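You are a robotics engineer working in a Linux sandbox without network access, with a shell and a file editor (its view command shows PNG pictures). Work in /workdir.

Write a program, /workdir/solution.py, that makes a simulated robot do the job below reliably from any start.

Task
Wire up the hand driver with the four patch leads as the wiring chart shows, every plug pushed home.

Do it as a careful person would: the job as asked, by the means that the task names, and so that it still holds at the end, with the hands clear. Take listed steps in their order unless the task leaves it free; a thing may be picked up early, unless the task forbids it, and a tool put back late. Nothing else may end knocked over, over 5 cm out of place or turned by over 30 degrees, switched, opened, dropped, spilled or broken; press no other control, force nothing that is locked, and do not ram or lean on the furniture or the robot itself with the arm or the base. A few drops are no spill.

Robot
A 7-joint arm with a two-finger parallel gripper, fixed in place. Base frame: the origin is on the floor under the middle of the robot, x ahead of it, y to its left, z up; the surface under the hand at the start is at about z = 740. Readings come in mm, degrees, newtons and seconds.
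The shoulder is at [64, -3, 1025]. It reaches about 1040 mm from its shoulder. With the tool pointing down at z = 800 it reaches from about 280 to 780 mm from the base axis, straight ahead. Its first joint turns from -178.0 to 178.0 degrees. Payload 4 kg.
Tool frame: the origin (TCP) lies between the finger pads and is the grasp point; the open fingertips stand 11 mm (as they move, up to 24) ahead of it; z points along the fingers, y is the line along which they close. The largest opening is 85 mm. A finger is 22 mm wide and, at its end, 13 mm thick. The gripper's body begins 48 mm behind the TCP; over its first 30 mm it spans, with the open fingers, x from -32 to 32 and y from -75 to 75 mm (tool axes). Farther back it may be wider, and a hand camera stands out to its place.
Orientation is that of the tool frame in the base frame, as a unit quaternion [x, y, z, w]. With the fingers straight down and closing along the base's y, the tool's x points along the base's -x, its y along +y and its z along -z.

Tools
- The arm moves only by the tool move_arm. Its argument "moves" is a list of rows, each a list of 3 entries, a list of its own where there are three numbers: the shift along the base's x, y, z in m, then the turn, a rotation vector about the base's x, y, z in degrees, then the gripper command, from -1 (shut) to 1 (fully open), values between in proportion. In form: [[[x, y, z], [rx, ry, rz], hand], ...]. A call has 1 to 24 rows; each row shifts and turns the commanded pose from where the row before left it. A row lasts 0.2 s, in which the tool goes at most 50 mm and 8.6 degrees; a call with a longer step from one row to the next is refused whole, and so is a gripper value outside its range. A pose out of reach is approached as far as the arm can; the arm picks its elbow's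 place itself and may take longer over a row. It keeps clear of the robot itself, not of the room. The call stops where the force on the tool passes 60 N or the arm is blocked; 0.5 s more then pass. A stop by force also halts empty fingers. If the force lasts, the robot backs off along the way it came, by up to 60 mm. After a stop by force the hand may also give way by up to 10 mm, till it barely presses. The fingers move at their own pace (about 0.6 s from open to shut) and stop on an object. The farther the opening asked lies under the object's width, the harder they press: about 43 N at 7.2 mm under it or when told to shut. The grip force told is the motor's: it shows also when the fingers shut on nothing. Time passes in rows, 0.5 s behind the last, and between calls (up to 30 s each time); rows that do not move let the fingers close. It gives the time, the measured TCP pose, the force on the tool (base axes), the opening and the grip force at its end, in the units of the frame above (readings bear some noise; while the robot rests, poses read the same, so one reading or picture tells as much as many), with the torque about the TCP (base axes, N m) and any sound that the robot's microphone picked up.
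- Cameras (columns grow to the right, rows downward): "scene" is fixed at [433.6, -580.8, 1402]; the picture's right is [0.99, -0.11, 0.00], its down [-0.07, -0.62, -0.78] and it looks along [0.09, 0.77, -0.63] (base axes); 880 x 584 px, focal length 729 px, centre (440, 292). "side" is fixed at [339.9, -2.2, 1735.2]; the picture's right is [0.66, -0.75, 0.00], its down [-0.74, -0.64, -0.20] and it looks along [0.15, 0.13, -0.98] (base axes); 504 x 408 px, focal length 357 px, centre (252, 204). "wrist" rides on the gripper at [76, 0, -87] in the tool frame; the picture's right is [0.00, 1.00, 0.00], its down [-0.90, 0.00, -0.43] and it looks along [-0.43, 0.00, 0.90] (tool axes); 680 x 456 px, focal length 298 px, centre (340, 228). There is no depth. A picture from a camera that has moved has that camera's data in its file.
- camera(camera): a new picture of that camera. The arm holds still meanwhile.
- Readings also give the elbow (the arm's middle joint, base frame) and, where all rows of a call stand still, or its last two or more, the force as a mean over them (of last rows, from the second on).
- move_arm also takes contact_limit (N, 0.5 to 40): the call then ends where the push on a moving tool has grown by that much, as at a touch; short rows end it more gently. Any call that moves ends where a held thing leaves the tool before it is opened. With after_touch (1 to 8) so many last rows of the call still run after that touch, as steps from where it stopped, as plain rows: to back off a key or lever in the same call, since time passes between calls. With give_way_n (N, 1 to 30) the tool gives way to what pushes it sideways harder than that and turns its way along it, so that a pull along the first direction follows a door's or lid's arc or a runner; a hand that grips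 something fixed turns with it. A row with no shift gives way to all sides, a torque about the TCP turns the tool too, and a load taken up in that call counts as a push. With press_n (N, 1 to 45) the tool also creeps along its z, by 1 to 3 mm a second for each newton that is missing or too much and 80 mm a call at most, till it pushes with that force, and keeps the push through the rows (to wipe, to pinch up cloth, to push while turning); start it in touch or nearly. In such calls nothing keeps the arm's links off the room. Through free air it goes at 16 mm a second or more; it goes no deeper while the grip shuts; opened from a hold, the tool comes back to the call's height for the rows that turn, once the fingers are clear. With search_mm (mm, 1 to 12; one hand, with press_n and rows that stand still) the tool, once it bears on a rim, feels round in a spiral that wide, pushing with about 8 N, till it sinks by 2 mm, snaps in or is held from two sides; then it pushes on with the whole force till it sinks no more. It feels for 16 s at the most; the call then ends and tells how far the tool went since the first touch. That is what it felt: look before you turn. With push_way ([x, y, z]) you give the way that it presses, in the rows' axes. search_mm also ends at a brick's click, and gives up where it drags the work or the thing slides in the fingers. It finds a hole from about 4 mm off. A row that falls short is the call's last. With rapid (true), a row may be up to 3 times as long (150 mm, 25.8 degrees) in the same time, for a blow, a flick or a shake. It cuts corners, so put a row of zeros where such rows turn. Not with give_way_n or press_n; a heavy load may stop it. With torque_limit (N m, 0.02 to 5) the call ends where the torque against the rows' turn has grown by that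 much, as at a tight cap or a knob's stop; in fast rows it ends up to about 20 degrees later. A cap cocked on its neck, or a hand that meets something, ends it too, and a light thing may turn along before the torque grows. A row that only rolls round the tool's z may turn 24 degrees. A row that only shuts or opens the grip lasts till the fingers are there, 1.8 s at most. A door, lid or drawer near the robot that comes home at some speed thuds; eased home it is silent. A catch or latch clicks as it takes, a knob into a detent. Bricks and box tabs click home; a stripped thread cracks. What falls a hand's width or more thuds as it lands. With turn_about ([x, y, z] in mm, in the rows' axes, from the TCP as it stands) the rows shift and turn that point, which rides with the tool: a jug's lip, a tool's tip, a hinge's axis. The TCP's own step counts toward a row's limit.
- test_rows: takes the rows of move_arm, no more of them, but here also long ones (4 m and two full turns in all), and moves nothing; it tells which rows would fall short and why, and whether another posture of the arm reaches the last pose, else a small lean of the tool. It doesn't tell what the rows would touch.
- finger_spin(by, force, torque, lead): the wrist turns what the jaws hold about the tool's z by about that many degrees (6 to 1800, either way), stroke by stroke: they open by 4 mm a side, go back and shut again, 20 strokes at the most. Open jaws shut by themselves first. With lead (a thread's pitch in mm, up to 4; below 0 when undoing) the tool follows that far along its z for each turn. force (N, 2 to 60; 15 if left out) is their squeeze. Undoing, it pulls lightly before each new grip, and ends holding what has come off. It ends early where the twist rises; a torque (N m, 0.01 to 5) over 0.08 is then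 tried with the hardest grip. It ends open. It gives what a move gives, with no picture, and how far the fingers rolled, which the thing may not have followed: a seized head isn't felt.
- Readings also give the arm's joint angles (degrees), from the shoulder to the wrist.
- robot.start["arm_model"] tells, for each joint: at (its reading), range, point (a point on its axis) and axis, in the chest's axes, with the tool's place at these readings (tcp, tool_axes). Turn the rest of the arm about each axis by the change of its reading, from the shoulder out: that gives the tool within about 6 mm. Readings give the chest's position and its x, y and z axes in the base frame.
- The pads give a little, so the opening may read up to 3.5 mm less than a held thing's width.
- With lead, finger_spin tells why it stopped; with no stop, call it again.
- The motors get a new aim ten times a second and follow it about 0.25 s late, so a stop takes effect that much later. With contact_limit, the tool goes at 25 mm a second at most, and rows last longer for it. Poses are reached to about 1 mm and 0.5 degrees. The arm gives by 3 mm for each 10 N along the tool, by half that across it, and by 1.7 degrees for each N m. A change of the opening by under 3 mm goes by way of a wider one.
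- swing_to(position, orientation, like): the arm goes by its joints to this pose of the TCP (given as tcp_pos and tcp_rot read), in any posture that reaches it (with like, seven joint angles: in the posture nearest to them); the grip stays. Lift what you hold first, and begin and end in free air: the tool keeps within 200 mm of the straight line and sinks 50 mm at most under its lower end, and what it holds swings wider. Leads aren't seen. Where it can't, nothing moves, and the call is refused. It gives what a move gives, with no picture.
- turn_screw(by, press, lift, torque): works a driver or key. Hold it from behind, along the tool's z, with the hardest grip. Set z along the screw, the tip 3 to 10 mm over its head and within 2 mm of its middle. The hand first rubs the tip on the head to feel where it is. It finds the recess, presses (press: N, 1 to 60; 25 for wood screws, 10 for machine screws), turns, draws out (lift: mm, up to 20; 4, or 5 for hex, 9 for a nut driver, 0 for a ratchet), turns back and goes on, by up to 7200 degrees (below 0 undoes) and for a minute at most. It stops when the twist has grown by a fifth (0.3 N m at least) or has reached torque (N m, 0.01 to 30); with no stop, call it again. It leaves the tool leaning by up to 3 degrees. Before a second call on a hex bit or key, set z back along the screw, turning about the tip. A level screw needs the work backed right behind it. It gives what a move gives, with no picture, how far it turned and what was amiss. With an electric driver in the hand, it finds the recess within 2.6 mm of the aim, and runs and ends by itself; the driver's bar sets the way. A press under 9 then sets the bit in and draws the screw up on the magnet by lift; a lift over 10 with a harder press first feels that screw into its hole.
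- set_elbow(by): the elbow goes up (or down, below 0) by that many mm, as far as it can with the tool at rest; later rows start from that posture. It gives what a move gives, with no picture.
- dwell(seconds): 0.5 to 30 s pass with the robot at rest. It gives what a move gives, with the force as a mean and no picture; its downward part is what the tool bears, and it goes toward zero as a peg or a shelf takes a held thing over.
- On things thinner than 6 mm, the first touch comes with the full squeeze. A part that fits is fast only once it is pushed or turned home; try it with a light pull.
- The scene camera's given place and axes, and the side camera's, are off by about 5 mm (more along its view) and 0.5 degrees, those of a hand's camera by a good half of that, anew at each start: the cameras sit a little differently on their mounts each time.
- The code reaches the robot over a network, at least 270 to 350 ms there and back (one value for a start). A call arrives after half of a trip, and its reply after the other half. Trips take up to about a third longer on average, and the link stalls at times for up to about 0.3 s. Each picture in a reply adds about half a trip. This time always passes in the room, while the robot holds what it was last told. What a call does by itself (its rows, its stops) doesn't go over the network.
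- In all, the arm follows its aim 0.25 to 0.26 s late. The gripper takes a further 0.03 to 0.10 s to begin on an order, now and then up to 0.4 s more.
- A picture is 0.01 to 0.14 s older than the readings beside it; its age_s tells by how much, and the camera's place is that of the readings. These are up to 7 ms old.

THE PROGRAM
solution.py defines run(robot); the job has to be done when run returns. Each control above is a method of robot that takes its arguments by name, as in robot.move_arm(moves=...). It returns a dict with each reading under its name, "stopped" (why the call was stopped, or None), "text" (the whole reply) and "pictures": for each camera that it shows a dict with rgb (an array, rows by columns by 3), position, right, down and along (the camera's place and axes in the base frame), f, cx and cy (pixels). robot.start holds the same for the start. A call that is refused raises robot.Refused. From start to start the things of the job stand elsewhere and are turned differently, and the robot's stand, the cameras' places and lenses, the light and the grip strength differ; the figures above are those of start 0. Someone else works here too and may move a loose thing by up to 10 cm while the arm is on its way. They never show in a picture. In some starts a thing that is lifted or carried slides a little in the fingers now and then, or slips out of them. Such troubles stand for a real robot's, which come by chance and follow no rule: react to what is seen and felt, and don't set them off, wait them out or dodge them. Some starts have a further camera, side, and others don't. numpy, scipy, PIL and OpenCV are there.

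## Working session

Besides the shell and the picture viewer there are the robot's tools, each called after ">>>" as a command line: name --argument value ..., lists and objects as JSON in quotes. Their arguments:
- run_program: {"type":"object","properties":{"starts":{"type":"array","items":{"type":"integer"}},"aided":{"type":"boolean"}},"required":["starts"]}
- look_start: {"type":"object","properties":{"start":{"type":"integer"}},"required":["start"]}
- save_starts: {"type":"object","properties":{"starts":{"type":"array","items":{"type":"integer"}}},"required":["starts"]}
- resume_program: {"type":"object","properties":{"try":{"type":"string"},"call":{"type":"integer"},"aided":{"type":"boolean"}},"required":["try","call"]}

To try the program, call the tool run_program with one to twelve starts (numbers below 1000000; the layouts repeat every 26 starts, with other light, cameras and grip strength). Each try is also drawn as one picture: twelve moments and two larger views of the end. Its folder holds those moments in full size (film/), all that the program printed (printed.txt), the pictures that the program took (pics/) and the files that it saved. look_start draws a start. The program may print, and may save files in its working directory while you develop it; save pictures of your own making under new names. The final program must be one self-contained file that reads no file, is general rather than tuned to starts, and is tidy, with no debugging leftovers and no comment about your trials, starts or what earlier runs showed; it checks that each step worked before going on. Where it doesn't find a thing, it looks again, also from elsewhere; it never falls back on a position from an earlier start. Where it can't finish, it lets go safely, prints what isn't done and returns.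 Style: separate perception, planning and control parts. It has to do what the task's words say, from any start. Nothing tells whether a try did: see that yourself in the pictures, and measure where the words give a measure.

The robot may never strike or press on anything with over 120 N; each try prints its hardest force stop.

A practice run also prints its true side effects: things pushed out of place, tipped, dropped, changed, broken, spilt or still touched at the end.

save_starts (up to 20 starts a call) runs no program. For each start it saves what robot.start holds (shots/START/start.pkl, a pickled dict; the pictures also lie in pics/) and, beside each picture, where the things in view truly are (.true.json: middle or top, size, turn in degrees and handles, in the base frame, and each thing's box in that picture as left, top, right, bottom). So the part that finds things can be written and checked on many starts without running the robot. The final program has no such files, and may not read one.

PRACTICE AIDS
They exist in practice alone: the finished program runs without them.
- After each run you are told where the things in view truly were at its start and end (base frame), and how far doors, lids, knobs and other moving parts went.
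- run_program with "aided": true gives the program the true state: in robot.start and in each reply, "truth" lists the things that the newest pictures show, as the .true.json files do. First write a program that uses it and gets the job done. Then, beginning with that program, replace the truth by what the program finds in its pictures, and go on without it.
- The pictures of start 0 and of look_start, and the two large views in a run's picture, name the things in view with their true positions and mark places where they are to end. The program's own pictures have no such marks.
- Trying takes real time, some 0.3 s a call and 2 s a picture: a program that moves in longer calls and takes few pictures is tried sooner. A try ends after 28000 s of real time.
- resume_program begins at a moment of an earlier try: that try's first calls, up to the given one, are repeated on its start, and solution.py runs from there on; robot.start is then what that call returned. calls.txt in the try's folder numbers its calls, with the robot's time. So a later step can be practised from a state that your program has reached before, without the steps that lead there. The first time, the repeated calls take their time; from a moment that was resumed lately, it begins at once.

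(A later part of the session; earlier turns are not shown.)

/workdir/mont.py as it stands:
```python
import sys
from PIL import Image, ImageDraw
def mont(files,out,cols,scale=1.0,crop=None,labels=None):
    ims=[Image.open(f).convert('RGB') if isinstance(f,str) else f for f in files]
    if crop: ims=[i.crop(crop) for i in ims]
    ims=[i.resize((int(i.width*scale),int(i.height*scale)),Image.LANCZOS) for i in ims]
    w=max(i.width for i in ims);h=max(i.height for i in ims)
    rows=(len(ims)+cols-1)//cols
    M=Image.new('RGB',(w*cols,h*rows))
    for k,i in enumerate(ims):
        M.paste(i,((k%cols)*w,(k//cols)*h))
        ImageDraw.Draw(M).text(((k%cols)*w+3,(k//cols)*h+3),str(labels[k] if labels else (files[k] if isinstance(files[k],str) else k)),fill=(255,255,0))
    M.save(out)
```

```bash
cd /workdir && sed -n 420,830p main.py
```

```text
        plug = max(trials, key=lambda trial: plug_likeness(view, whole, trial))
        plug, agree = fit_plug([view], colour, plug, FLAT, reaches=(4, 3, 2))
        score = plug_likeness(view, whole, plug) + agree
        if score > 1.1 and in_picture(view, plug):
            found.append((score, plug))
            mask &= ~ndimage.binary_dilation(silhouette(view, plug), iterations=2)
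        mask &= ~ndimage.binary_dilation(core, iterations=3)
    return [plug for _, plug in sorted(found, key=lambda item: -item[0])]


def find_seated(view, colour, seat):
    """The plug in or just before a socket, or None."""
    mask, ahead = view.mask(colour), seat.axes[:, 0]
    trials = [seat.shifted(-out * ahead) for out in range(0, int(PIN_LENGTH[colour]), 2)]
    plug = max(trials, key=lambda trial: rear_likeness(view, mask, trial))
    if rear_likeness(view, mask, plug) < 0.5:
        return None
    plug, agree = fit_plug([view], colour, plug, ALONG, reaches=(4, 3, 2), keep=lambda points: points[:, 0] < -5)
    return plug if agree > 0.4 else None


def rear_likeness(view, mask, plug):
    """About 1 where the mask has the back of a body that narrows into a boot."""
    solid = np.vstack([np.mgrid[-13:-4:2, -5:6:2, 8:9].reshape(3, -1).T, np.mgrid[-24:-16:1, -1:2, 0:1].reshape(3, -1).T])
    behind = np.array([[x, y, 0] for x in (-23, -21, -19.5) for y in (-8, -7, 7, 8)])
    share = [view.sample(mask.view(np.uint8), plug.point(part)[None], 0).mean() for part in (solid, behind)]
    return share[0] - 0.6 * share[1]


def plug_likeness(view, mask, plug):
    """About 1 where the mask has a body, a boot behind it, and nothing round it or at the pin."""
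    body = np.mgrid[-13:14:3.25, -6:7:3, 5:6].reshape(3, -1).T
    boot = np.mgrid[-32:-17:2, -1:2, 0:1].reshape(3, -1).T
    sight = plug.local(view.pose.at)
    width = 11 + 7 * abs(sight[1] / sight[2])
    length = 18 + 7 * abs(sight[0] / sight[2])
    beside = np.array([[x, y, 0] for x in range(-12, 13, 3) for y in (-width, width)])
    ahead = np.array([[length + x, y, 0] for x in (0, 3, 6) for y in (-1, 0, 1)])
    image = mask.view(np.uint8)
    share = [view.sample(image, plug.point(part)[None], 0).mean() for part in (body, boot, beside, ahead)]
    return 0.6 * share[0] + 0.4 * share[1] - 0.5 * share[2] - 0.3 * share[3]


def cable_end(plug):
    return plug.point([-BODY_HALF[0] - BOOT_LENGTH, 0, 0])


def cable_heights(run, first, second, table_z):
    """How a cable sinks from its plugs to the table; run is the way along it from the first."""
    floor = table_z + CABLE_RADIUS
    droop = [(plug.at[2] - floor) * np.cos(np.clip(way / (40 + 2.7 * (plug.at[2] - floor)), 0, 1) * np.pi / 2) ** 2
             for plug, way in ((first, run), (second, run[-1] - run))]
    return floor + np.maximum(*droop)


def way_along(points):
    return np.append(0, np.cumsum(np.linalg.norm(np.diff(points, axis=0), axis=1)))


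def cheapest_path(cost, start, end):
    """The pixels, as (column, row), of the cheapest path through a cost image."""
    height, width = cost.shape
    index = np.arange(cost.size).reshape(cost.shape)
    links = []
    for down, right in ((0, 1), (1, 0), (1, 1), (1, -1)):
        here = index[:height - down, max(-right, 0):width - max(right, 0)].ravel()
        there = here + down * width + right
        links.append(((cost.flat[here] + cost.flat[there]) * np.hypot(down, right), here, there))
    weights, here, there = map(np.concatenate, zip(*links))
    start, end = (index[tuple(np.clip(p[::-1], 0, [height - 1, width - 1]).astype(int))] for p in (start, end))
    graph = sparse.csr_matrix((weights, (here, there)), shape=(cost.size, cost.size))
    before = dijkstra(graph, directed=False, indices=end, return_predecessors=True)[1]
    path = [start]
    while path[-1] != end:
        path.append(before[path[-1]])
    return np.column_stack(np.unravel_index(path, cost.shape)[::-1]) + 0.5


def trace_cable(view, colour, row, first, second):
    """A cable's course from its first plug to its second; it may pass under others or leave the picture."""
    cost = 1 + 250 * (1 - view.likeness[colour] * table_area(view, row)) ** 4
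    hidden = np.any([view.mask(other) for other in CHART if other != colour], 0) & table_area(view, row)
    cost[hidden] = np.minimum(cost[hidden], 50)
    cost[0] = cost[:, 0] = cost[:, -1] = 10
    path = cheapest_path(cost[:FINGER_ROW], view.project(cable_end(first)), view.project(cable_end(second)))
    path = ndimage.gaussian_filter1d(path, 2.0, axis=0, mode="nearest")
    table_z = row.at[2] - SOCKET_HEIGHT
    heights = cable_heights(way_along(view.at_height(path, table_z)), first, second, table_z)
    course = view.at_height(path, heights[:, None])
    run = way_along(course)
    return np.column_stack([np.interp(np.arange(0, run[-1] + 4, CABLE_STEP), run, axis) for axis in course.T])


def follow_cable(view, colour, course):
    """The parts of a known course that a closer picture shows, moved sideways onto the cable in it."""
    pixels = view.project(course)
    heading = np.gradient(ndimage.gaussian_filter1d(pixels, 2.0, axis=0, mode="nearest"), axis=0)
    normals = heading[:, ::-1] * [1, -1] / np.maximum(np.hypot(*heading.T), 1e-6)[:, None]
    offsets = np.arange(-20.0, 20.1)
    spots = view.at_height(pixels[:, None] + offsets[:, None] * normals[:, None], course[:, 2, None, None])
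    seen = view.sample(cv2.GaussianBlur(view.likeness[colour], (0, 0), 1.2), spots, 0.0) * view.shows(spots)
    bend = 0.08 * (offsets[:, None] - offsets) ** 2
    total, choices = np.zeros(len(offsets)), []
    for line in seen:
        choices.append((total + bend).argmin(1))
        total = (total + bend).min(1) - line + (offsets / 50) ** 2
    picks = [total.argmin()]
    for choice in choices[:0:-1]:
        picks.append(choice[picks[-1]])
    chosen = np.arange(len(course)), picks[::-1]
    return spots[chosen][seen[chosen] > 0.35]


def lies_on(view, course, other):
    """Whether the first cable is the upper one anywhere that the two cross: its colour is not interrupted."""
    def change(line, first, last):
        shades = view.sample(view.balanced, line[None], 0.0)[0]
        usual = np.median(shades[max(first - 10, 0):last + 10], 0)
        return np.linalg.norm(shades[max(first - 1, 0):last + 1] - usual, axis=1).max()

    distance, nearest = cKDTree(view.project(other)).query(view.project(course))
    crossings = ndimage.find_objects(ndimage.label((distance < 2) & view.shows(course))[0])
    return any(change(course, part.start, part.stop) < 0.8 * change(other, nearest[part].min(), nearest[part].max() + 1)
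               for part, in crossings)


# ------------------------------------------------------------------- planning

TOOL_DOWN = np.diag([-1.0, 1.0, -1.0])
FINGER_REACH, FINGER_HALF_WIDTH, FINGER_THICKNESS = 23.8, 11.0, 13.0
APPROACH_GAP = 23.0
# Places along the plug for the fingers' middle, with their drawback: to push it in, or only to shift it.
PUSH_GRIPS = {-2.5: 0.0, -7.0: 0.2, 1.0: 0.4, -11.0: 0.6}
SHIFT_GRIPS = {-2.5: 0.0, 7.0: 0.3, 13.0: 0.8, -11.0: 0.3, -17.0: 0.8}
CABLE_GRIPS = (18, 30, 45, 60, 80, 100)
# Corners of the hand in the tool frame: fingers, their links, the body and the camera.
HAND = np.vstack([CORNERS * half + middle for half, middle in (
    ((11, 26, 19), (0, 0, 5)), ((19.5, 22, 13), (0, 0, -35)), ((14, 46, 12), (0, 0, -30)),
    ((19.5, 68, 22), (0, 0, -68)), ((37, 30, 30), (0, 0, -78)), ((22, 22, 20), (86, 0, -98)))])
NOTHING = np.zeros((0, 3))


def attitude(yaw, lean):
    """Tool axes with the fingers pointing down, leaning forward, and the camera behind them."""
    return turn(yaw, -lean) @ TOOL_DOWN


def level(plug, along=0.0):
    """A level frame at this place along the plug."""
    return Pose(plug.point([along, 0, 0]), turn(plug.angles[0]))


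def bend_cable(first, second, table_z, second_held=True, pieces=20):
    """The course of a springy cable between two plugs, and the heading it gives the second."""
    start, end = cable_end(first), cable_end(second)
    leave = np.radians(first.angles[0] + 180)
    sweep = -np.pi * (1 if first.local(second.at)[1] > 0 else -1)
    arrive = np.radians(second.angles[0])
    arrive += 2 * np.pi * np.round((leave + sweep - arrive) / (2 * np.pi))

    def trace(headings):
        steps = np.column_stack([np.cos(headings), np.sin(headings)]) * CABLE_LENGTH / pieces
        return start[:2] + np.vstack([[0, 0], np.cumsum(steps, 0)])

    def strain(headings):
        ends = [1.4 * (headings[0] - leave), (1.4 if second_held else 0.2) * (headings[-1] - arrive)]
        return np.concatenate([ends, np.diff(headings), 0.1 * (trace(headings)[-1] - end[:2])])

    headings = least_squares(strain, np.linspace(leave, arrive, pieces), max_nfev=40).x
    run = np.arange(0, CABLE_LENGTH, CABLE_STEP)
    course = [np.interp(run, np.linspace(0, CABLE_LENGTH, pieces + 1), axis) for axis in trace(headings).T]
    return np.column_stack(course + [cable_heights(run, first, second, table_z)]), np.degrees(headings[-1])


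def plug_points(plug, colour):
    body = np.mgrid[-15:16:5, -8:9:4, 8:9].reshape(3, -1).T
    ends = [[x, 0, 3] for x in np.arange(-24, BODY_HALF[0] + PIN_LENGTH[colour] + 1, 3)]
    return plug.point(np.vstack([body, ends]))


@dataclass
class Clutter:
    """Points of the cables and plugs that lie about, and how well their places are known."""
    cables: np.ndarray
    plugs: np.ndarray
    blur: float

    @classmethod
    def of(cls, course, plugs, blur):
        points = [plug_points(plug, SOCKETS[name][1]) for name, plug in plugs.items()]
        return cls(course, np.vstack([NOTHING] + points), blur)

    def __add__(self, other):
        return Clutter(np.vstack([self.cables, other.cables]), np.vstack([self.plugs, other.plugs]), self.blur)

    def nearness(self, points, frame, half_length, half_width):
        """From 0 to 1: whether any of the points is over this rectangle."""
        outside = (abs(frame.local(points)[:, :2]) - [half_length, half_width]).max(1)
        return float(expit(-outside.min(initial=np.inf) / self.blur))

    def hindrance(self, frame, tips_z):
        """What it costs to bring the fingertips down to this height on both sides of a frame's x."""
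        raised = self.cables[self.cables[:, 2] > tips_z]
        slot = APPROACH_GAP / 2 + 1
        outside = slot + FINGER_THICKNESS
        zones = ((8, self.plugs, outside), (5, self.cables, BODY_HALF[1]), (3, raised, slot),
                 (1, raised, outside), (0.4, self.cables, outside))
        return sum(cost * self.nearness(points, frame, FINGER_HALF_WIDTH + 2, width) for cost, points, width in zones)

    def over_front(self, plug, colour, along):
        """How far the plug has to be drawn back from under cables that cross it ahead of the fingers."""
        x, y, _ = level(plug).local(self.cables).T
        tip = BODY_HALF[0] + PIN_LENGTH[colour]
        crossing = x[(abs(y) < 6) & (x > along) & (x < tip + 2)]
        return tip + 8 - crossing.min() if len(crossing) else 0.0

    def push_costs(self, plug, colour, table_z):
        """The hindrance for each of the grips that serve to push the plug in."""
        return np.array([self.hindrance(level(plug, along), table_z + 7) + bool(self.over_front(plug, colour, along))
                         for along in PUSH_GRIPS])


@dataclass
class Scene:
    """The leads as last seen: lying plugs by their socket, cables by colour, and which lead lies on which."""
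    lying: dict
    courses: dict
    stacked: set


class Planner:
    """Chooses grips and the order of work, given the row of boxes and the arm's size."""

    def __init__(self, row, sockets, start):
        self.row, self.sockets = row, sockets
        self.table_z = row.at[2] - SOCKET_HEIGHT
        joints = np.array(start["arm_model"]["point"], float)
        self.shoulder = joints[1] + start["chest position"]
        self.hand_length = np.linalg.norm(joints[5] - start["arm_model"]["tcp"])
        stretch = np.linalg.norm(joints[3] - joints[1]) + np.linalg.norm(joints[5] - joints[3])
        self.reach = (0.36 * stretch, 0.97 * stretch)

    def seat(self, name):
        """The pose of a plug that is home in this socket."""
        return Pose(self.sockets[name] + self.row.axes @ [-BODY_HALF[0], 0, PLUG_AXIS_HEIGHT - SOCKET_HEIGHT], self.row.axes)

    def ends(self, colour, lying, plugged):
        """A lead's plugs by socket, as far as their places are known."""
        known = [name for name in CHART[colour] if name in plugged or name in lying]
        return {name: self.seat(name) if name in plugged else lying[name] for name in known}

    def over_row(self, back, along, height, yaw=0.0, lean=0.0):
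        place = self.row.point([-back, along, height - SOCKET_HEIGHT])
        return self.within_reach(Pose(place, attitude(self.row.angles[0] + yaw, lean)))

    def wrist(self, tool):
        return tool.point([0, 0, -self.hand_length]) - self.shoulder

    def reach_margin(self, tool):
        distance = np.linalg.norm(self.wrist(tool))
        return min(distance - self.reach[0], self.reach[1] - distance)

    def within_reach(self, tool):
        """The pose, moved level toward or away from the shoulder as far as the arm needs."""
        wrist = self.wrist(tool)
        distance = np.clip(np.linalg.norm(wrist), self.reach[0] + 15, self.reach[1] - 10)
        out = np.sqrt(max(distance ** 2 - wrist[2] ** 2, 0.0)) - np.hypot(*wrist[:2])
        return tool.shifted(out * unit(wrist * [1, 1, 0]))

    def box_margin(self, tool):
        """How far the hand stays from the boxes and the stop button."""
        x, _, z = (self.row.local(tool.point(HAND)) + SOCKET_HEIGHT * UP).T
        return min(np.maximum(-x, z - BOX_HEIGHT).min(), np.maximum(10 - x, z - BOX_HEIGHT - 25).min())

    def grip(self, frame, lean, depth, facing=0.0):
        """The tool's pose for a grip across a level frame's x, with the fingertips this far under it."""
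        axes = attitude(frame.angles[0] + facing, lean)
        tips = frame.at + (FINGER_HALF_WIDTH * abs(np.sin(np.radians(lean))) - depth) * UP
        return Pose(tips - FINGER_REACH * axes[:, 2], axes)

    def strain(self, tool):
        """Under 1 for a pose that the arm takes with ease and clear of the boxes."""
        wrist = self.wrist(tool)
        heading = np.degrees(np.arctan2(-tool.axes[0, 1], tool.axes[1, 1]) - np.arctan2(wrist[1], wrist[0]))
        margins = [self.reach_margin(tool) / 12, (self.box_margin(tool) - 1) / 3, (115 - abs(wrap(heading - 25))) / 8]
        return float(np.exp(-np.clip(margins, -5, 20)).sum())

    def lean_for(self, plug, name, along=-2.5):
        """The lean that suits both picking the plug up and pushing it in, or None."""
        frames = level(plug, along), level(self.seat(name), along)
        costs = {lean: max(self.strain(self.grip(frame, lean, 6)) for frame in frames) for lean in (5, 8, 12, 16, 20, 25)}
        lean = min(costs, key=lambda lean: costs[lean] + abs(lean - 12) / 60)
        return lean if costs[lean] < 1 else None

    def push_grip(self, plug, name, clutter):
        """The best grip for fetching the plug as it lies: hindrance, place along the plug and lean."""
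        costs = clutter.push_costs(plug, SOCKETS[name][1], self.table_z) + list(PUSH_GRIPS.values())
        for cost, along in sorted(zip(costs, PUSH_GRIPS)):
            lean = self.lean_for(plug, name, along)
            if lean is not None:
                return cost, along, lean
        return np.inf, None, None

    def top_view(self, plug):
        """A tool pose with the camera high and nearly straight over the plug."""
        return self.within_reach(Pose(plug.at + self.row.axes @ [58, 0, 130], attitude(self.row.angles[0], 0)))

    def pair_up(self, colour, plugs, plugged):
        """Which lying plug goes to which free socket, so that the lead is not crossed over itself."""
        free = [name for name in CHART[colour] if name not in plugged]
        plugs = plugs[:len(free)]
        if len(plugs) == 2:
            left = sum(plug.axes[:, 1] for plug in plugs) + 1.2 * self.row.axes[:, 1]
            plugs = sorted(plugs, key=lambda plug: -plug.at @ left)
        elif plugs:
            free.sort(key=lambda name: np.linalg.norm(self.sockets[name] - plugs[0].at))
        return dict(zip(free, plugs))

    def foresee(self, colour, lying, done):
        """A lead's plugs, by socket, and its course, once those for the sockets in done are in."""
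        ends = self.ends(colour, lying, done)
        if len(ends) < 2:
            return ends, NOTHING
        first, second = sorted(ends, key=lambda name: name not in done)
        swings = first in done and first in lying and second not in done
        course, heading = bend_cable(ends[first], ends[second], self.table_z, second_held=not swings)
        if swings:
            ends[second] = Pose(ends[second].at, turn(heading))
        return ends, course

    def next_socket(self, scene, plugged, setbacks):
        """The socket to serve next: upper leads first, and little cable laid over plugs still to be fetched."""
        @cache
        def lead(colour, fresh):
            if not fresh:
                ends = self.ends(colour, scene.lying, plugged)
                return ends, Clutter.of(scene.courses[colour], ends, 2.5)
            ends, course = self.foresee(colour, scene.lying, plugged | fresh)
            return ends, Clutter.of(course, ends, 5.0)

        @cache
        def awkward(name, fresh):
            plug = lead(SOCKETS[name][1], fresh)[0][name]
            skew = wrap(plug.angles[0] - self.row.angles[0])
            return (skew / 70) ** 2 + (4 if self.lean_for(plug, name) is None else 0)

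        @cache
        def hindered(name, fresh, other, other_fresh):
            colour = SOCKETS[name][1]
            costs = lead(other, other_fresh)[1].push_costs(lead(colour, fresh)[0][name], colour, self.table_z)
            loose = len(set(CHART[other]) - plugged - other_fresh)
            return costs + (loose if (other, colour) in scene.stacked else 0)

        def step_cost(name, done):
            fresh = {colour: done & set(names) for colour, names in CHART.items()}
            own = SOCKETS[name][1]
            costs = sum(hindered(name, fresh[own], other, fresh[other]) for other in CHART if other != own)
            cost = awkward(name, fresh[own]) + (costs + list(PUSH_GRIPS.values())).min()
            return cost if done else cost + 1.5 * setbacks[name]

        @cache
        def best(done):
            options = [(step_cost(name, done) + best(done | {name})[0], name) for name in scene.lying if name not in done]
            return min(options, default=(0.0, None))

        log("plan", best(frozenset()), [(name, step_cost(name, frozenset())) for name in scene.lying], scene.stacked)
        return best(frozenset())[1]

    def shift_grips(self, plug, course):
        """Places to take hold of a lead for shifting its plug: frame, depth of the fingertips, drawback."""
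        grips = [(level(plug, along), 3.0, drawback) for along, drawback in SHIFT_GRIPS.items()]
        for index in (int(run / CABLE_STEP) for run in CABLE_GRIPS):
            if index + 3 < len(course):
                x, y, _ = course[index - 3] - course[index + 3]
                place = np.append(course[index, :2], self.table_z + CABLE_RADIUS)
                grips.append((Pose(place, turn(np.degrees(np.arctan2(y, x)))), 1.2, 3 + index / 15))
        return grips

    def shift_for(self, plug, name, course, clutter, partner):
        """How to slide a plug that is covered or out of the way to a better place: the tool's two poses."""
        colour = SOCKETS[name][1]
        clutter = Clutter(clutter.cables, clutter.plugs, 2.0)
        wary = Clutter(clutter.cables, clutter.plugs, 5.0)
        holds = []
        for frame, depth, drawback in self.shift_grips(plug, course):
            tips_z = frame.at[2] - depth + 1
            for facing in (0, 180):
                tools = [(self.grip(frame, lean, depth, facing), lean) for lean in (-20, -10, 0, 10, 18)]
                tool, _ = min(tools, key=lambda item: 5 * self.strain(item[0]) + abs(item[1] - 5) / 40)
                if self.strain(tool) < 1.5:
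                    holds.append((drawback + clutter.hindrance(frame, tips_z) + facing / 180, frame, tips_z, tool))
        options = []
        skew = wrap(self.row.angles[0] - plug.angles[0])
        for cost, frame, tips_z, tool in sorted(holds, key=lambda item: item[0])[:4]:
            on_body = frame.at[2] > self.table_z + 2 * CABLE_RADIUS
            turns = (0, skew / 2, np.clip(skew, -100, 100)) if on_body else (0,)
            bearings = range(0, 360, 30) if on_body else range(140, 221, 20)
            for way, bearing, yaw in product((0, 20, 35, 50, 75), bearings, turns):
                def moved(pose, share=1.0):
                    change = Pose(share * way * turn(bearing)[:, 0], turn(share * yaw))
                    return frame @ change @ frame.inverse() @ pose

                spot = moved(plug)
                if (way or yaw) and (partner is None or np.linalg.norm(partner.at - spot.at) < 0.8 * CABLE_LENGTH):
                    sweep = max(clutter.hindrance(moved(frame, share), tips_z) for share in (0.25, 0.5, 0.75, 1))
                    left = wary.push_costs(spot, colour, self.table_z).min() + (wrap(skew - yaw) / 70) ** 2
                    options.append((cost + sweep + left + way / 50, spot, tool, moved(tool)))
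        rated = [(cost + (6 if self.lean_for(spot, name) is None else 0), tool, goal)
                 for cost, spot, tool, goal in options if self.strain(goal) < 1.5]
        if not rated:
            raise Trouble("the plug lies where the hand cannot get at it")
```

```bash
cd /workdir && sed -n 830,1300p main.py; cat dbg.py; cat dv.py
```

```text
            raise Trouble("the plug lies where the hand cannot get at it")
        return min(rated, key=lambda item: item[0])[1:]


# -------------------------------------------------------------------- control

POSTURE = [-20, 20, -50, 85, -160, -75, -30]
POSTURE_WRIST_OVER = [-20, 20, -50, 85, 20, 75, 150]
SAFE_HEIGHT = 150.0
CARRY_RISE = 20.0
READY_BACK = 80.0
SNAG_FORCE = 4.0


class Arm:
    """Moves the tool to poses, and keeps the latest readings."""

    def __init__(self, robot):
        self.robot = robot
        self.reading = robot.start
        self.grip = 1.0
        self.mount = np.zeros(6)
        self.sounds = []

    @property
    def pose(self):
        axes = Rotation.from_quat(self.reading["tcp_rot"]).as_matrix()
        return Pose(np.array(self.reading["tcp_pos"], float), axes)

    @property
    def force(self):
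        return np.array(self.reading.get("mean force", self.reading["wrist_force"]), float)

    @property
    def gap(self):
        return self.reading["finger_gap"]

    @property
    def holds_plug(self):
        return self.grip == -1 and abs(self.gap - 2 * BODY_HALF[1]) < 1.5

    def row(self, shift=(0, 0, 0), rotation=(0, 0, 0)):
        return [(np.asarray(shift) / 1000).tolist(), np.asarray(rotation, float).tolist(), self.grip]

    def send(self, rows, **options):
        """Run the rows; gives the reason if they were stopped."""
        for first in range(0, len(rows), 24):
            self.reading = self.robot.move_arm(moves=rows[first:first + 24], **options)
            self.sounds.append(str(self.reading.get("heard", "")))
            if self.reading["stopped"]:
                break
        return self.reading["stopped"]

    def heard(self, sound):
        """Whether this sound came since it was last asked for."""
        heard = any(sound in item for item in self.sounds)
        self.sounds = [item.replace(sound, "") for item in self.sounds if item]
        return heard

    @staticmethod
    def offset(start, goal):
        return goal.at - start.at, Rotation.from_matrix(goal.axes @ start.axes.T).as_rotvec(degrees=True)

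    def travel(self, *poses, step=40.0, **options):
        """Go in straight lines through the poses; gives the reason if the move was stopped."""
        rows, here = [], self.pose
        for pose in poses:
            shift, rotation = self.offset(here, pose)
            count = int(max(np.linalg.norm(shift) / step, np.linalg.norm(rotation) / min(step / 3, 8))) + 1
            rows += [self.row(shift / count, rotation / count)] * count
            here = pose
        return self.send(rows, **options)

    def move(self, *poses, step=40.0, **options):
        """Like travel, but the tool has to get there."""
        stopped = self.travel(*poses, step=step, **options)
        if not stopped and not self.is_at(poses[-1]):
            stopped = self.travel(poses[-1], step=min(step, 15.0), **options)
        if stopped or not self.is_at(poses[-1]):
            raise Trouble(stopped or "the arm fell short of its goal")

    def is_at(self, pose):
        shift, rotation = self.offset(self.pose, pose)
        return np.linalg.norm(shift) < 7 and np.linalg.norm(rotation) < 3

    def settle(self, pose, free_axis, tolerance, tries=3):
        """Trim the pose in small steps; an error along free_axis does not matter."""
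        for _ in range(tries):
            shift, rotation = self.offset(self.pose, pose)
            shift -= (shift @ free_axis) * free_axis
            if np.linalg.norm(shift) < tolerance and np.linalg.norm(rotation) < 0.8:
                break
            self.send([self.row(0.35 * shift, 0.3 * rotation)] * 2)

    def aim_gap(self, gap):
        self.grip = gap / 42.5 - 1

    def set_gap(self, gap):
        self.aim_gap(gap)
        self.send([self.row()] * 2)

    def swing(self, like):
        orientation = Rotation.from_matrix(self.pose.axes).as_quat().tolist()
        try:
            self.reading = self.robot.swing_to(position=self.pose.at.tolist(), orientation=orientation, like=like)
        except self.robot.Refused as refusal:
            log("refused", refusal)
            return False
        return True

    def take_posture(self):
        """Bring the joints into a posture with room to turn the hand either way; the tool stays."""
        if abs(np.array(self.reading["joint angles"]) - POSTURE)[[2, 4, 5, 6]].max() < 20:
            return True
        return self.swing(POSTURE) or (self.swing(POSTURE_WRIST_OVER) and self.swing(POSTURE))

    def look(self, camera="wrist"):
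        picture = self.robot.camera(camera=camera)["pictures"][camera]
        return View(picture, self.mount if camera == "wrist" else np.zeros(6))


class Job:
    """Carries out the wiring, one plug at a time."""

    def __init__(self, robot):
        self.arm = Arm(robot)
        self.plan = None
        self.plugged = set()
        self.setbacks = Counter()
        self.fumbles = Counter()

    @property
    def ahead(self):
        return self.plan.row.axes[:, 0]

    def ready_arm(self):
        for place in ([420, 130, 1120], [480, 130, 1150], [380, 250, 1150], [380, -30, 1150]):
            self.arm.travel(Pose(np.array(place, float), attitude(0, 0)))
            if self.arm.take_posture():
                return

    def find_row(self):
        arm = self.arm
        self.ready_arm()
        for place, yaw in (([440, 130, 1100], 0), ([400, 130, 1170], 0), ([380, 250, 1120], 25), ([400, -50, 1120], -25)):
            arm.travel(Pose(np.array(place, float), attitude(yaw, 12)))
            row = guess_row(arm.look())
            if row is not None:
                return row
        row = guess_row(arm.look("scene"))
        if row is None:
            raise Trouble("the boxes were not found")
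        return row

    def survey(self):
        """Measure the sockets, and with them the hand camera's true place."""
        arm = self.arm
        rough = Planner(self.find_row(), {}, arm.robot.start)
        stations = [(-180, 0, 20, 125), (-70, -30, 25, 120), (0, 30, 5, 140), (80, 0, 30, 120),
                    (180, -30, 5, 140), (270, 30, 25, 125), (330, 0, 14, 130)]
        holes = []
        for extra in (0, 20, 40):
            for along, yaw, lean, height in stations:
                arm.travel(rough.over_row((35 if lean > 10 else 15) + extra, along + extra, height, yaw, lean))
                view = arm.look()
                holes += [(view, hole) for hole in find_holes(view, rough.row)]
            names = name_holes([hole for _, hole in holes], rough.row)
            sightings = [(view.picture, name, view.project(hole[0])) for (view, hole), name in zip(holes, names) if name]
            stations.reverse()
            if len(sightings) < 16:
                continue
            row, sockets, mount, error = adjust_row(sightings, rough.row)
            log("survey", len(holes), len(sightings), row, mount, error)
            if error < 0.3 and WANTED <= set(sockets):
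                self.plan, arm.mount = Planner(row, sockets, arm.robot.start), mount
                return
        raise Trouble("the sockets were not found")

    def seats(self, colour):
        return [self.plan.seat(name) for name in CHART[colour] if name in self.plugged]

    def overview(self):
        """Find the lying plugs, from further places if some are missing, and trace the cables."""
        arm, plan = self.arm, self.plan
        arm.aim_gap(APPROACH_GAP)
        found, views = {colour: [] for colour in CHART}, []
        stations = ((185, 80, 345), (150, 290, 270), (150, -140, 270), (270, 200, 330), (270, -40, 330), (120, 80, 240))
        for back, along, height in stations:
            arm.travel(plan.over_row(back, along, height))
            if not views and not arm.take_posture():
                self.ready_arm()
                arm.travel(plan.over_row(back, along, height))
            views.append(arm.look())
            missing = 0
            for colour, plugs in found.items():
                wanted = 2 - len(self.seats(colour))
                if len(plugs) < wanted:
                    fresh = find_plugs(views[-1], colour, plan.row, self.seats(colour))
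                    plugs += [new for new in fresh if all(np.linalg.norm(new.at - old.at) > 14 for old in plugs)]
                missing += max(wanted - len(plugs), 0)
            if not missing:
                break
        scene = Scene({}, {}, set())
        for colour, plugs in found.items():
            scene.lying.update(plan.pair_up(colour, plugs, self.plugged))
            ends, model = plan.foresee(colour, scene.lying, self.plugged)
            view = max(views, key=lambda view: view.shows(model).sum())
            scene.courses[colour] = trace_cable(view, colour, plan.row, *ends.values()) if len(ends) == 2 else NOTHING
        traced = [colour for colour in CHART if len(scene.courses[colour]) > 2]
        scene.stacked = {(upper, lower) for upper, lower in permutations(traced, 2)
                         if lies_on(views[0], scene.courses[upper], scene.courses[lower])}
        log("lying", len(views), [(SOCKETS[n][1], p) for n, p in scene.lying.items()])
        return scene

    def look_from_above(self, name, scene):
        """The plug seen again from straight over it, with the picture, its cable, and all else around."""
        colour, plug = SOCKETS[name][1], scene.lying[name]
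        self.arm.move(self.plan.top_view(plug))
        view = self.arm.look()
        near = [seen for seen in find_plugs(view, colour, self.plan.row, self.seats(colour))
                if np.linalg.norm(seen.at - plug.at) < 12]
        if not near:
            raise Trouble("the plug is no longer where it was seen")
        own = scene.courses[colour][::1 if name == CHART[colour][0] else -1]
        clutter = Clutter(NOTHING, NOTHING, 1.0)
        for other in CHART:
            course = own[int(130 / CABLE_STEP):] if other == colour else scene.courses[other]
            if len(course) > 2:
                course = np.vstack([follow_cable(view, other, course), course[~view.shows(course)]])
            ends = self.plan.ends(other, scene.lying, self.plugged)
            clutter += Clutter.of(course, {key: pose for key, pose in ends.items() if key != name}, 1.0)
        return near[0], view, own, clutter

    def measure_lying(self, views, colour, plug):
        """The plug's pose: flat on the table unless the pictures show that it rests on something."""
        flat, flat_agree = fit_plug(views, colour, plug, FLAT, reaches=(4, 3, 2))
        loose, loose_agree = fit_plug(views, colour, flat, LOOSE, reaches=(4, 3, 2, 2))
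        change = flat.inverse() @ loose
        log("flat", flat, flat_agree, "loose", change, loose_agree)
        if max(flat_agree, loose_agree) < 0.55:
            raise Trouble("the plug is no longer where it was seen")
        return loose if change.at[2] > 1.2 and loose_agree > flat_agree + 0.05 else flat

    def hover_over(self, tool):
        self.arm.move(self.plan.within_reach(tool.shifted(115 * UP)), tool.shifted(42 * UP), step=25)

    def take_hold(self, tool):
        """Come down gently to this pose and shut the fingers."""
        arm = self.arm
        arm.settle(Pose(tool.at + (arm.pose.at - tool.at) * UP, tool.axes), UP, 1.5, tries=2)
        if not arm.travel(tool.shifted(5 * UP), step=5, contact_limit=4):
            arm.travel(tool, step=2, contact_limit=4)
        if arm.pose.at[2] > tool.at[2] + 3.5:
            raise Trouble("the fingers met something on the way down")
        arm.set_gap(0)

    def held_pose(self, plug):
        """The plug's pose in the tool frame, once the fingers have squared it up."""
        if not self.arm.holds_plug:
            raise Trouble("the fingers did not close on the plug alone")
        held = self.arm.pose.inverse() @ plug
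        pitch = (Pose(np.zeros(3), TOOL_DOWN) @ held).angles[1]
        log("held", held.at, pitch)
        return Pose(held.at * [1, 0, 1], TOOL_DOWN @ turn(0, pitch))

    def pick(self, colour, plug, view, clutter, along, lean):
        """Grip the plug and free it from cables that lie on it; gives its pose in the tool frame."""
        arm, plan = self.arm, self.plan
        depth = 3.0 if clutter.hindrance(level(plug, along), np.inf) > 0.15 else 6.0
        self.hover_over(plan.grip(level(plug, along), lean, depth))
        plug = self.measure_lying([view, arm.look()], colour, plug)
        self.take_hold(plan.grip(level(plug, along), lean, depth))
        held = self.held_pose(plug)
        back = clutter.over_front(plug, colour, along)
        log("depth", depth, "back", back)
        if back:
            self.carry(arm.pose.shifted(UP - back * level(plug).axes[:, 0]), step=5)
        return held

    def carry(self, *poses, step=20.0):
        self.arm.move(*poses, step=step, contact_limit=SNAG_FORCE)
        if not self.arm.holds_plug:
            raise Trouble("the plug has slipped out of the fingers")

    def check_hold(self, colour, held):
        """The plug's pose in the tool frame, corrected if the picture shows that it has slid."""
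        view = self.arm.look()
        expected = self.arm.pose @ held
        clear = lambda points: (abs(points[:, 1]) < 6) | ((points[:, 0] < -12) & (points[:, 2] < -4))
        seen, agree = fit_plug([view], colour, expected, (3, 0.7, 3, 0.1, 5, 0.1), keep=clear)
        log("in hand", colour, held.at, (Pose(np.zeros(3), TOOL_DOWN) @ held).angles[1], expected.inverse() @ seen, agree)
        return held

    def push_home(self, home, search):
        """Press the plug in, feeling for the hole, and try it with a light pull."""
        arm, ahead = self.arm, self.ahead
        arm.heard("snap")
        arm.send([arm.row()] * 8, press_n=22, search_mm=search, push_way=ahead.tolist())
        snapped = arm.heard("snap")
        log("pressed", arm.pose.at - home.at, snapped, arm.reading.get("the tool went since the first touch"))
        if not snapped and (home.at - arm.pose.at) @ ahead < 7:
            arm.send([arm.row()] * 8, press_n=32, push_way=ahead.tolist())
            snapped = arm.heard("snap")
            log("pressed again", arm.pose.at - home.at, snapped)
        if (home.at - arm.pose.at) @ ahead > (6 if snapped else 2.5) or not arm.holds_plug:
            return False
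        pushed = arm.pose.at
        arm.send([arm.row(-1.0 * ahead)] * 3 + [arm.row()] * 3)
        pull, give = arm.force @ ahead, (pushed - arm.pose.at) @ ahead
        arm.send([arm.row(2.0 * ahead)] * 3 + [arm.row()] * 2)
        log("pull", pull, give, "then", arm.force, arm.pose.at - pushed)
        return give < 1.0 and (snapped or pull > 2)

    def insert(self, name, held):
        arm, plan, ahead = self.arm, self.plan, self.ahead
        colour, seat = SOCKETS[name][1], plan.seat(name)
        ready = (seat @ held.inverse()).shifted(-READY_BACK * ahead + 3 * UP)
        lifted = arm.pose.shifted((ready.at[2] + CARRY_RISE - arm.pose.at[2]) * UP - 6 * ahead)
        room = -plan.row.local((arm.pose @ held).at)[0]
        self.carry(lifted, lifted.shifted(-max(70 - room, 0) * ahead), ready.shifted(CARRY_RISE * UP), ready)
        for search in (3, 4, 5):
            held = self.check_hold(colour, held)
            home = seat @ held.inverse()
            near = home.shifted(-(PIN_LENGTH[colour] + 3) * ahead)
            self.carry(near.shifted(-3 * ahead), near, step=5)
            arm.settle(near, ahead, 0.5)
            log("near", arm.pose.at - near.at)
            if self.push_home(home, search):
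                self.let_go()
                self.plugged.add(name)
                return
            arm.move(arm.pose.shifted(((near.at - arm.pose.at) @ ahead - 3) * ahead), step=3)
            self.carry(ready)
        raise Trouble("the plug did not go in")

    def let_go(self):
        """Open the fingers and rise clear of the leads and the boxes."""
        arm = self.arm
        arm.set_gap(APPROACH_GAP)
        here = arm.pose
        rise = max(self.plan.table_z + SAFE_HEIGHT - here.at[2], 0)
        first = here.shifted(min(rise, 30) * UP - 4 * self.ahead)
        arm.travel(first, self.plan.within_reach(here.shifted(rise * UP - 25 * self.ahead)), step=15)

    def shift_plug(self, name, plug, course, clutter, scene):
        """Slide a plug that cannot be fetched as it lies to a clear place."""
        ends = self.plan.ends(SOCKETS[name][1], scene.lying, self.plugged)
        partner = next((pose for key, pose in ends.items() if key != name), None)
        tool, goal = self.plan.shift_for(plug, name, course, clutter, partner)
        log("shift", plug, "grip", plug.local(tool.at), (plug.inverse() @ tool).angles, "by", goal.at - tool.at, goal.angles[0] - tool.angles[0])
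        self.hover_over(tool)
        self.take_hold(tool)
        self.arm.travel(self.arm.pose.shifted(UP), goal.shifted(UP), step=5, contact_limit=3)
        self.let_go()

    def serve(self, name, scene):
        plug, view, course, clutter = self.look_from_above(name, scene)
        hindrance, along, lean = self.plan.push_grip(plug, name, clutter)
        log("serve", name, plug, "along", along, "lean", lean, "hindrance", hindrance)
        if hindrance > 5.5 - 2 * self.fumbles[name]:
            self.fumbles[name] = 0
            self.setbacks[name] += 0.2
            self.shift_plug(name, plug, course, clutter, scene)
            return
        self.fumbles[name] += 1
        held = self.pick(SOCKETS[name][1], plug, view, clutter, along, lean)
        self.fumbles[name] = 0
        self.insert(name, held)

    def recover(self):
        """Lay down a plug that is still in the hand, then let go and rise."""
        arm, plan = self.arm, self.plan
        if arm.grip == -1 and arm.gap > 2 and arm.pose.at[2] > plan.table_z + 36:
            here = arm.pose
            back = here.shifted(-max(100 + plan.row.local(here.at)[0], 0) * self.ahead)
            arm.travel(back, step=5)
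            down = arm.pose.shifted((plan.table_z + FINGER_REACH + 2 - arm.pose.at[2]) * UP)
            arm.travel(down, step=4, contact_limit=4)
        self.let_go()

    def inspect(self):
        """Look at every plug that was put in; push loose ones home, and forget those that are gone."""
        arm, plan = self.arm, self.plan
        view = None
        for name in sorted(self.plugged, key=lambda name: SOCKETS[name][0]):
            seat = plan.seat(name)
            if view is None or abs(seat.local(view.pose.at)[1]) > 45:
                arm.travel(plan.within_reach(plan.top_view(seat).shifted(seat.axes @ [0, 25, 0])))
                view = arm.look()
            plug = find_seated(view, SOCKETS[name][1], seat)
            log("inspect", name, plug and seat.inverse() @ plug)
            if plug is None:
                self.plugged.remove(name)
            elif seat.local(plug.at)[0] < -2:
                self.plugged.remove(name)
                tool = plan.grip(level(plug, -2.5), 12, 6.0)
                self.hover_over(tool)
                self.take_hold(tool)
                if not self.push_home(seat @ self.held_pose(plug).inverse(), 2):
                    raise Trouble(f"the plug in {name} is loose")
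                self.let_go()
                self.plugged.add(name)

    def wire(self):
        for _ in range(45):
            name = None
            try:
                if self.arm.heard("pop") or self.plugged == WANTED:
                    self.inspect()
                    if self.plugged == WANTED:
                        return
                scene = self.overview()
                name = self.plan.next_socket(scene, self.plugged, self.setbacks)
                if name is None:
                    return
                self.serve(name, scene)
            except Trouble as trouble:
                log("TROUBLE", name, trouble)
                self.setbacks[name] += 1
                self.recover()


def run(robot):
    job = Job(robot)
    job.survey()
    job.wire()
    job.arm.travel(job.plan.over_row(185, 80, 300))
    print("Not plugged in:", sorted(WANTED - job.plugged))


# ---- development only
import time as _time
np.set_printoptions(precision=2, suppress=True, linewidth=200)
_N = [0]
_LOG = [None]


def _fmt(a):
    if isinstance(a, (float, np.floating)): return "%.2f" % a
    if isinstance(a, (list, tuple)): return "(" + ", ".join(map(_fmt, a)) + ")"
    if isinstance(a, Pose): return "<%s %s>" % (a.at.round(1), a.angles.round(1))
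    return str(a)


def log(*a):
    print("[%d]" % _N[0], *map(_fmt, a), file=_LOG[0], flush=True)


class _Spy:
    def __init__(s, r):
        s.r = r; s.start = r.start; s.Refused = r.Refused; s.f = open("trace.txt", "w"); s.pics = {}

    def __getattr__(s, name):
        def call(**k):
            out = getattr(s.r, name)(**k); _N[0] += 1
            if name == "camera":
                p = out["pictures"][k["camera"]]
                s.pics[_N[0]] = dict(p, rgb=cv2.imencode(".png", p["rgb"])[1], truth=out.get("truth"))
                print(_N[0], "camera", k["camera"], file=s.f)
            elif "tcp_pos" in out:
                print(_N[0], name, len(k.get("moves", [])), {a: b for a, b in k.items() if a not in ("moves", "push_way", "orientation")} or "", out["tcp_pos"], "F", out.get("mean force", out["wrist_force"]), out["finger_gap"], np.round(out["joint angles"]).astype(int).tolist(), out.get("heard", ""), out["stopped"] or "", file=s.f)
            else:
                print(_N[0], name, out["text"], file=s.f)
            s.f.flush()
            return out
        return call


_run = run


def run(robot):
    import pickle
    _LOG[0] = open('log.txt', 'w')
    spy = _Spy(robot)
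    try:
        _run(spy)
    finally:
        pickle.dump(spy.pics, open("pics.pkl", "wb"))
import pickle,cv2,glob,numpy as np,sys
from PIL import Image
from mont import mont
import main as M
from main import *
np.set_printoptions(precision=2, suppress=True, linewidth=200)
M.log=print
def pics(run):
    d=pickle.load(open(glob.glob(f'runs/{run}/pics.pkl')[0],'rb'))
    for p in d.values(): p['rgb']=cv2.imdecode(p['rgb'],1)
    return d
def show(run,ns,cols=3,scale=1.0,crop=None,gain=1.3,out='v/a.png'):
    P=pics(run); mont([Image.fromarray(np.clip(P[n]['rgb']*gain,0,255).astype(np.uint8)) for n in ns],out,cols,scale,crop,labels=ns)
import re
f=lambda t:np.array(t.split(),float)
def setup(run):
    txt=open(f'runs/{run}/log.txt').read()
    m=re.findall(r'survey \d+ \d+ <\[(.*?)\] \[(.*?)\]> \[(.*?)\]',txt)[-1]
    return pics(run),txt,Pose(f(m[0]),turn(f(m[1])[0])),f(m[2])
```

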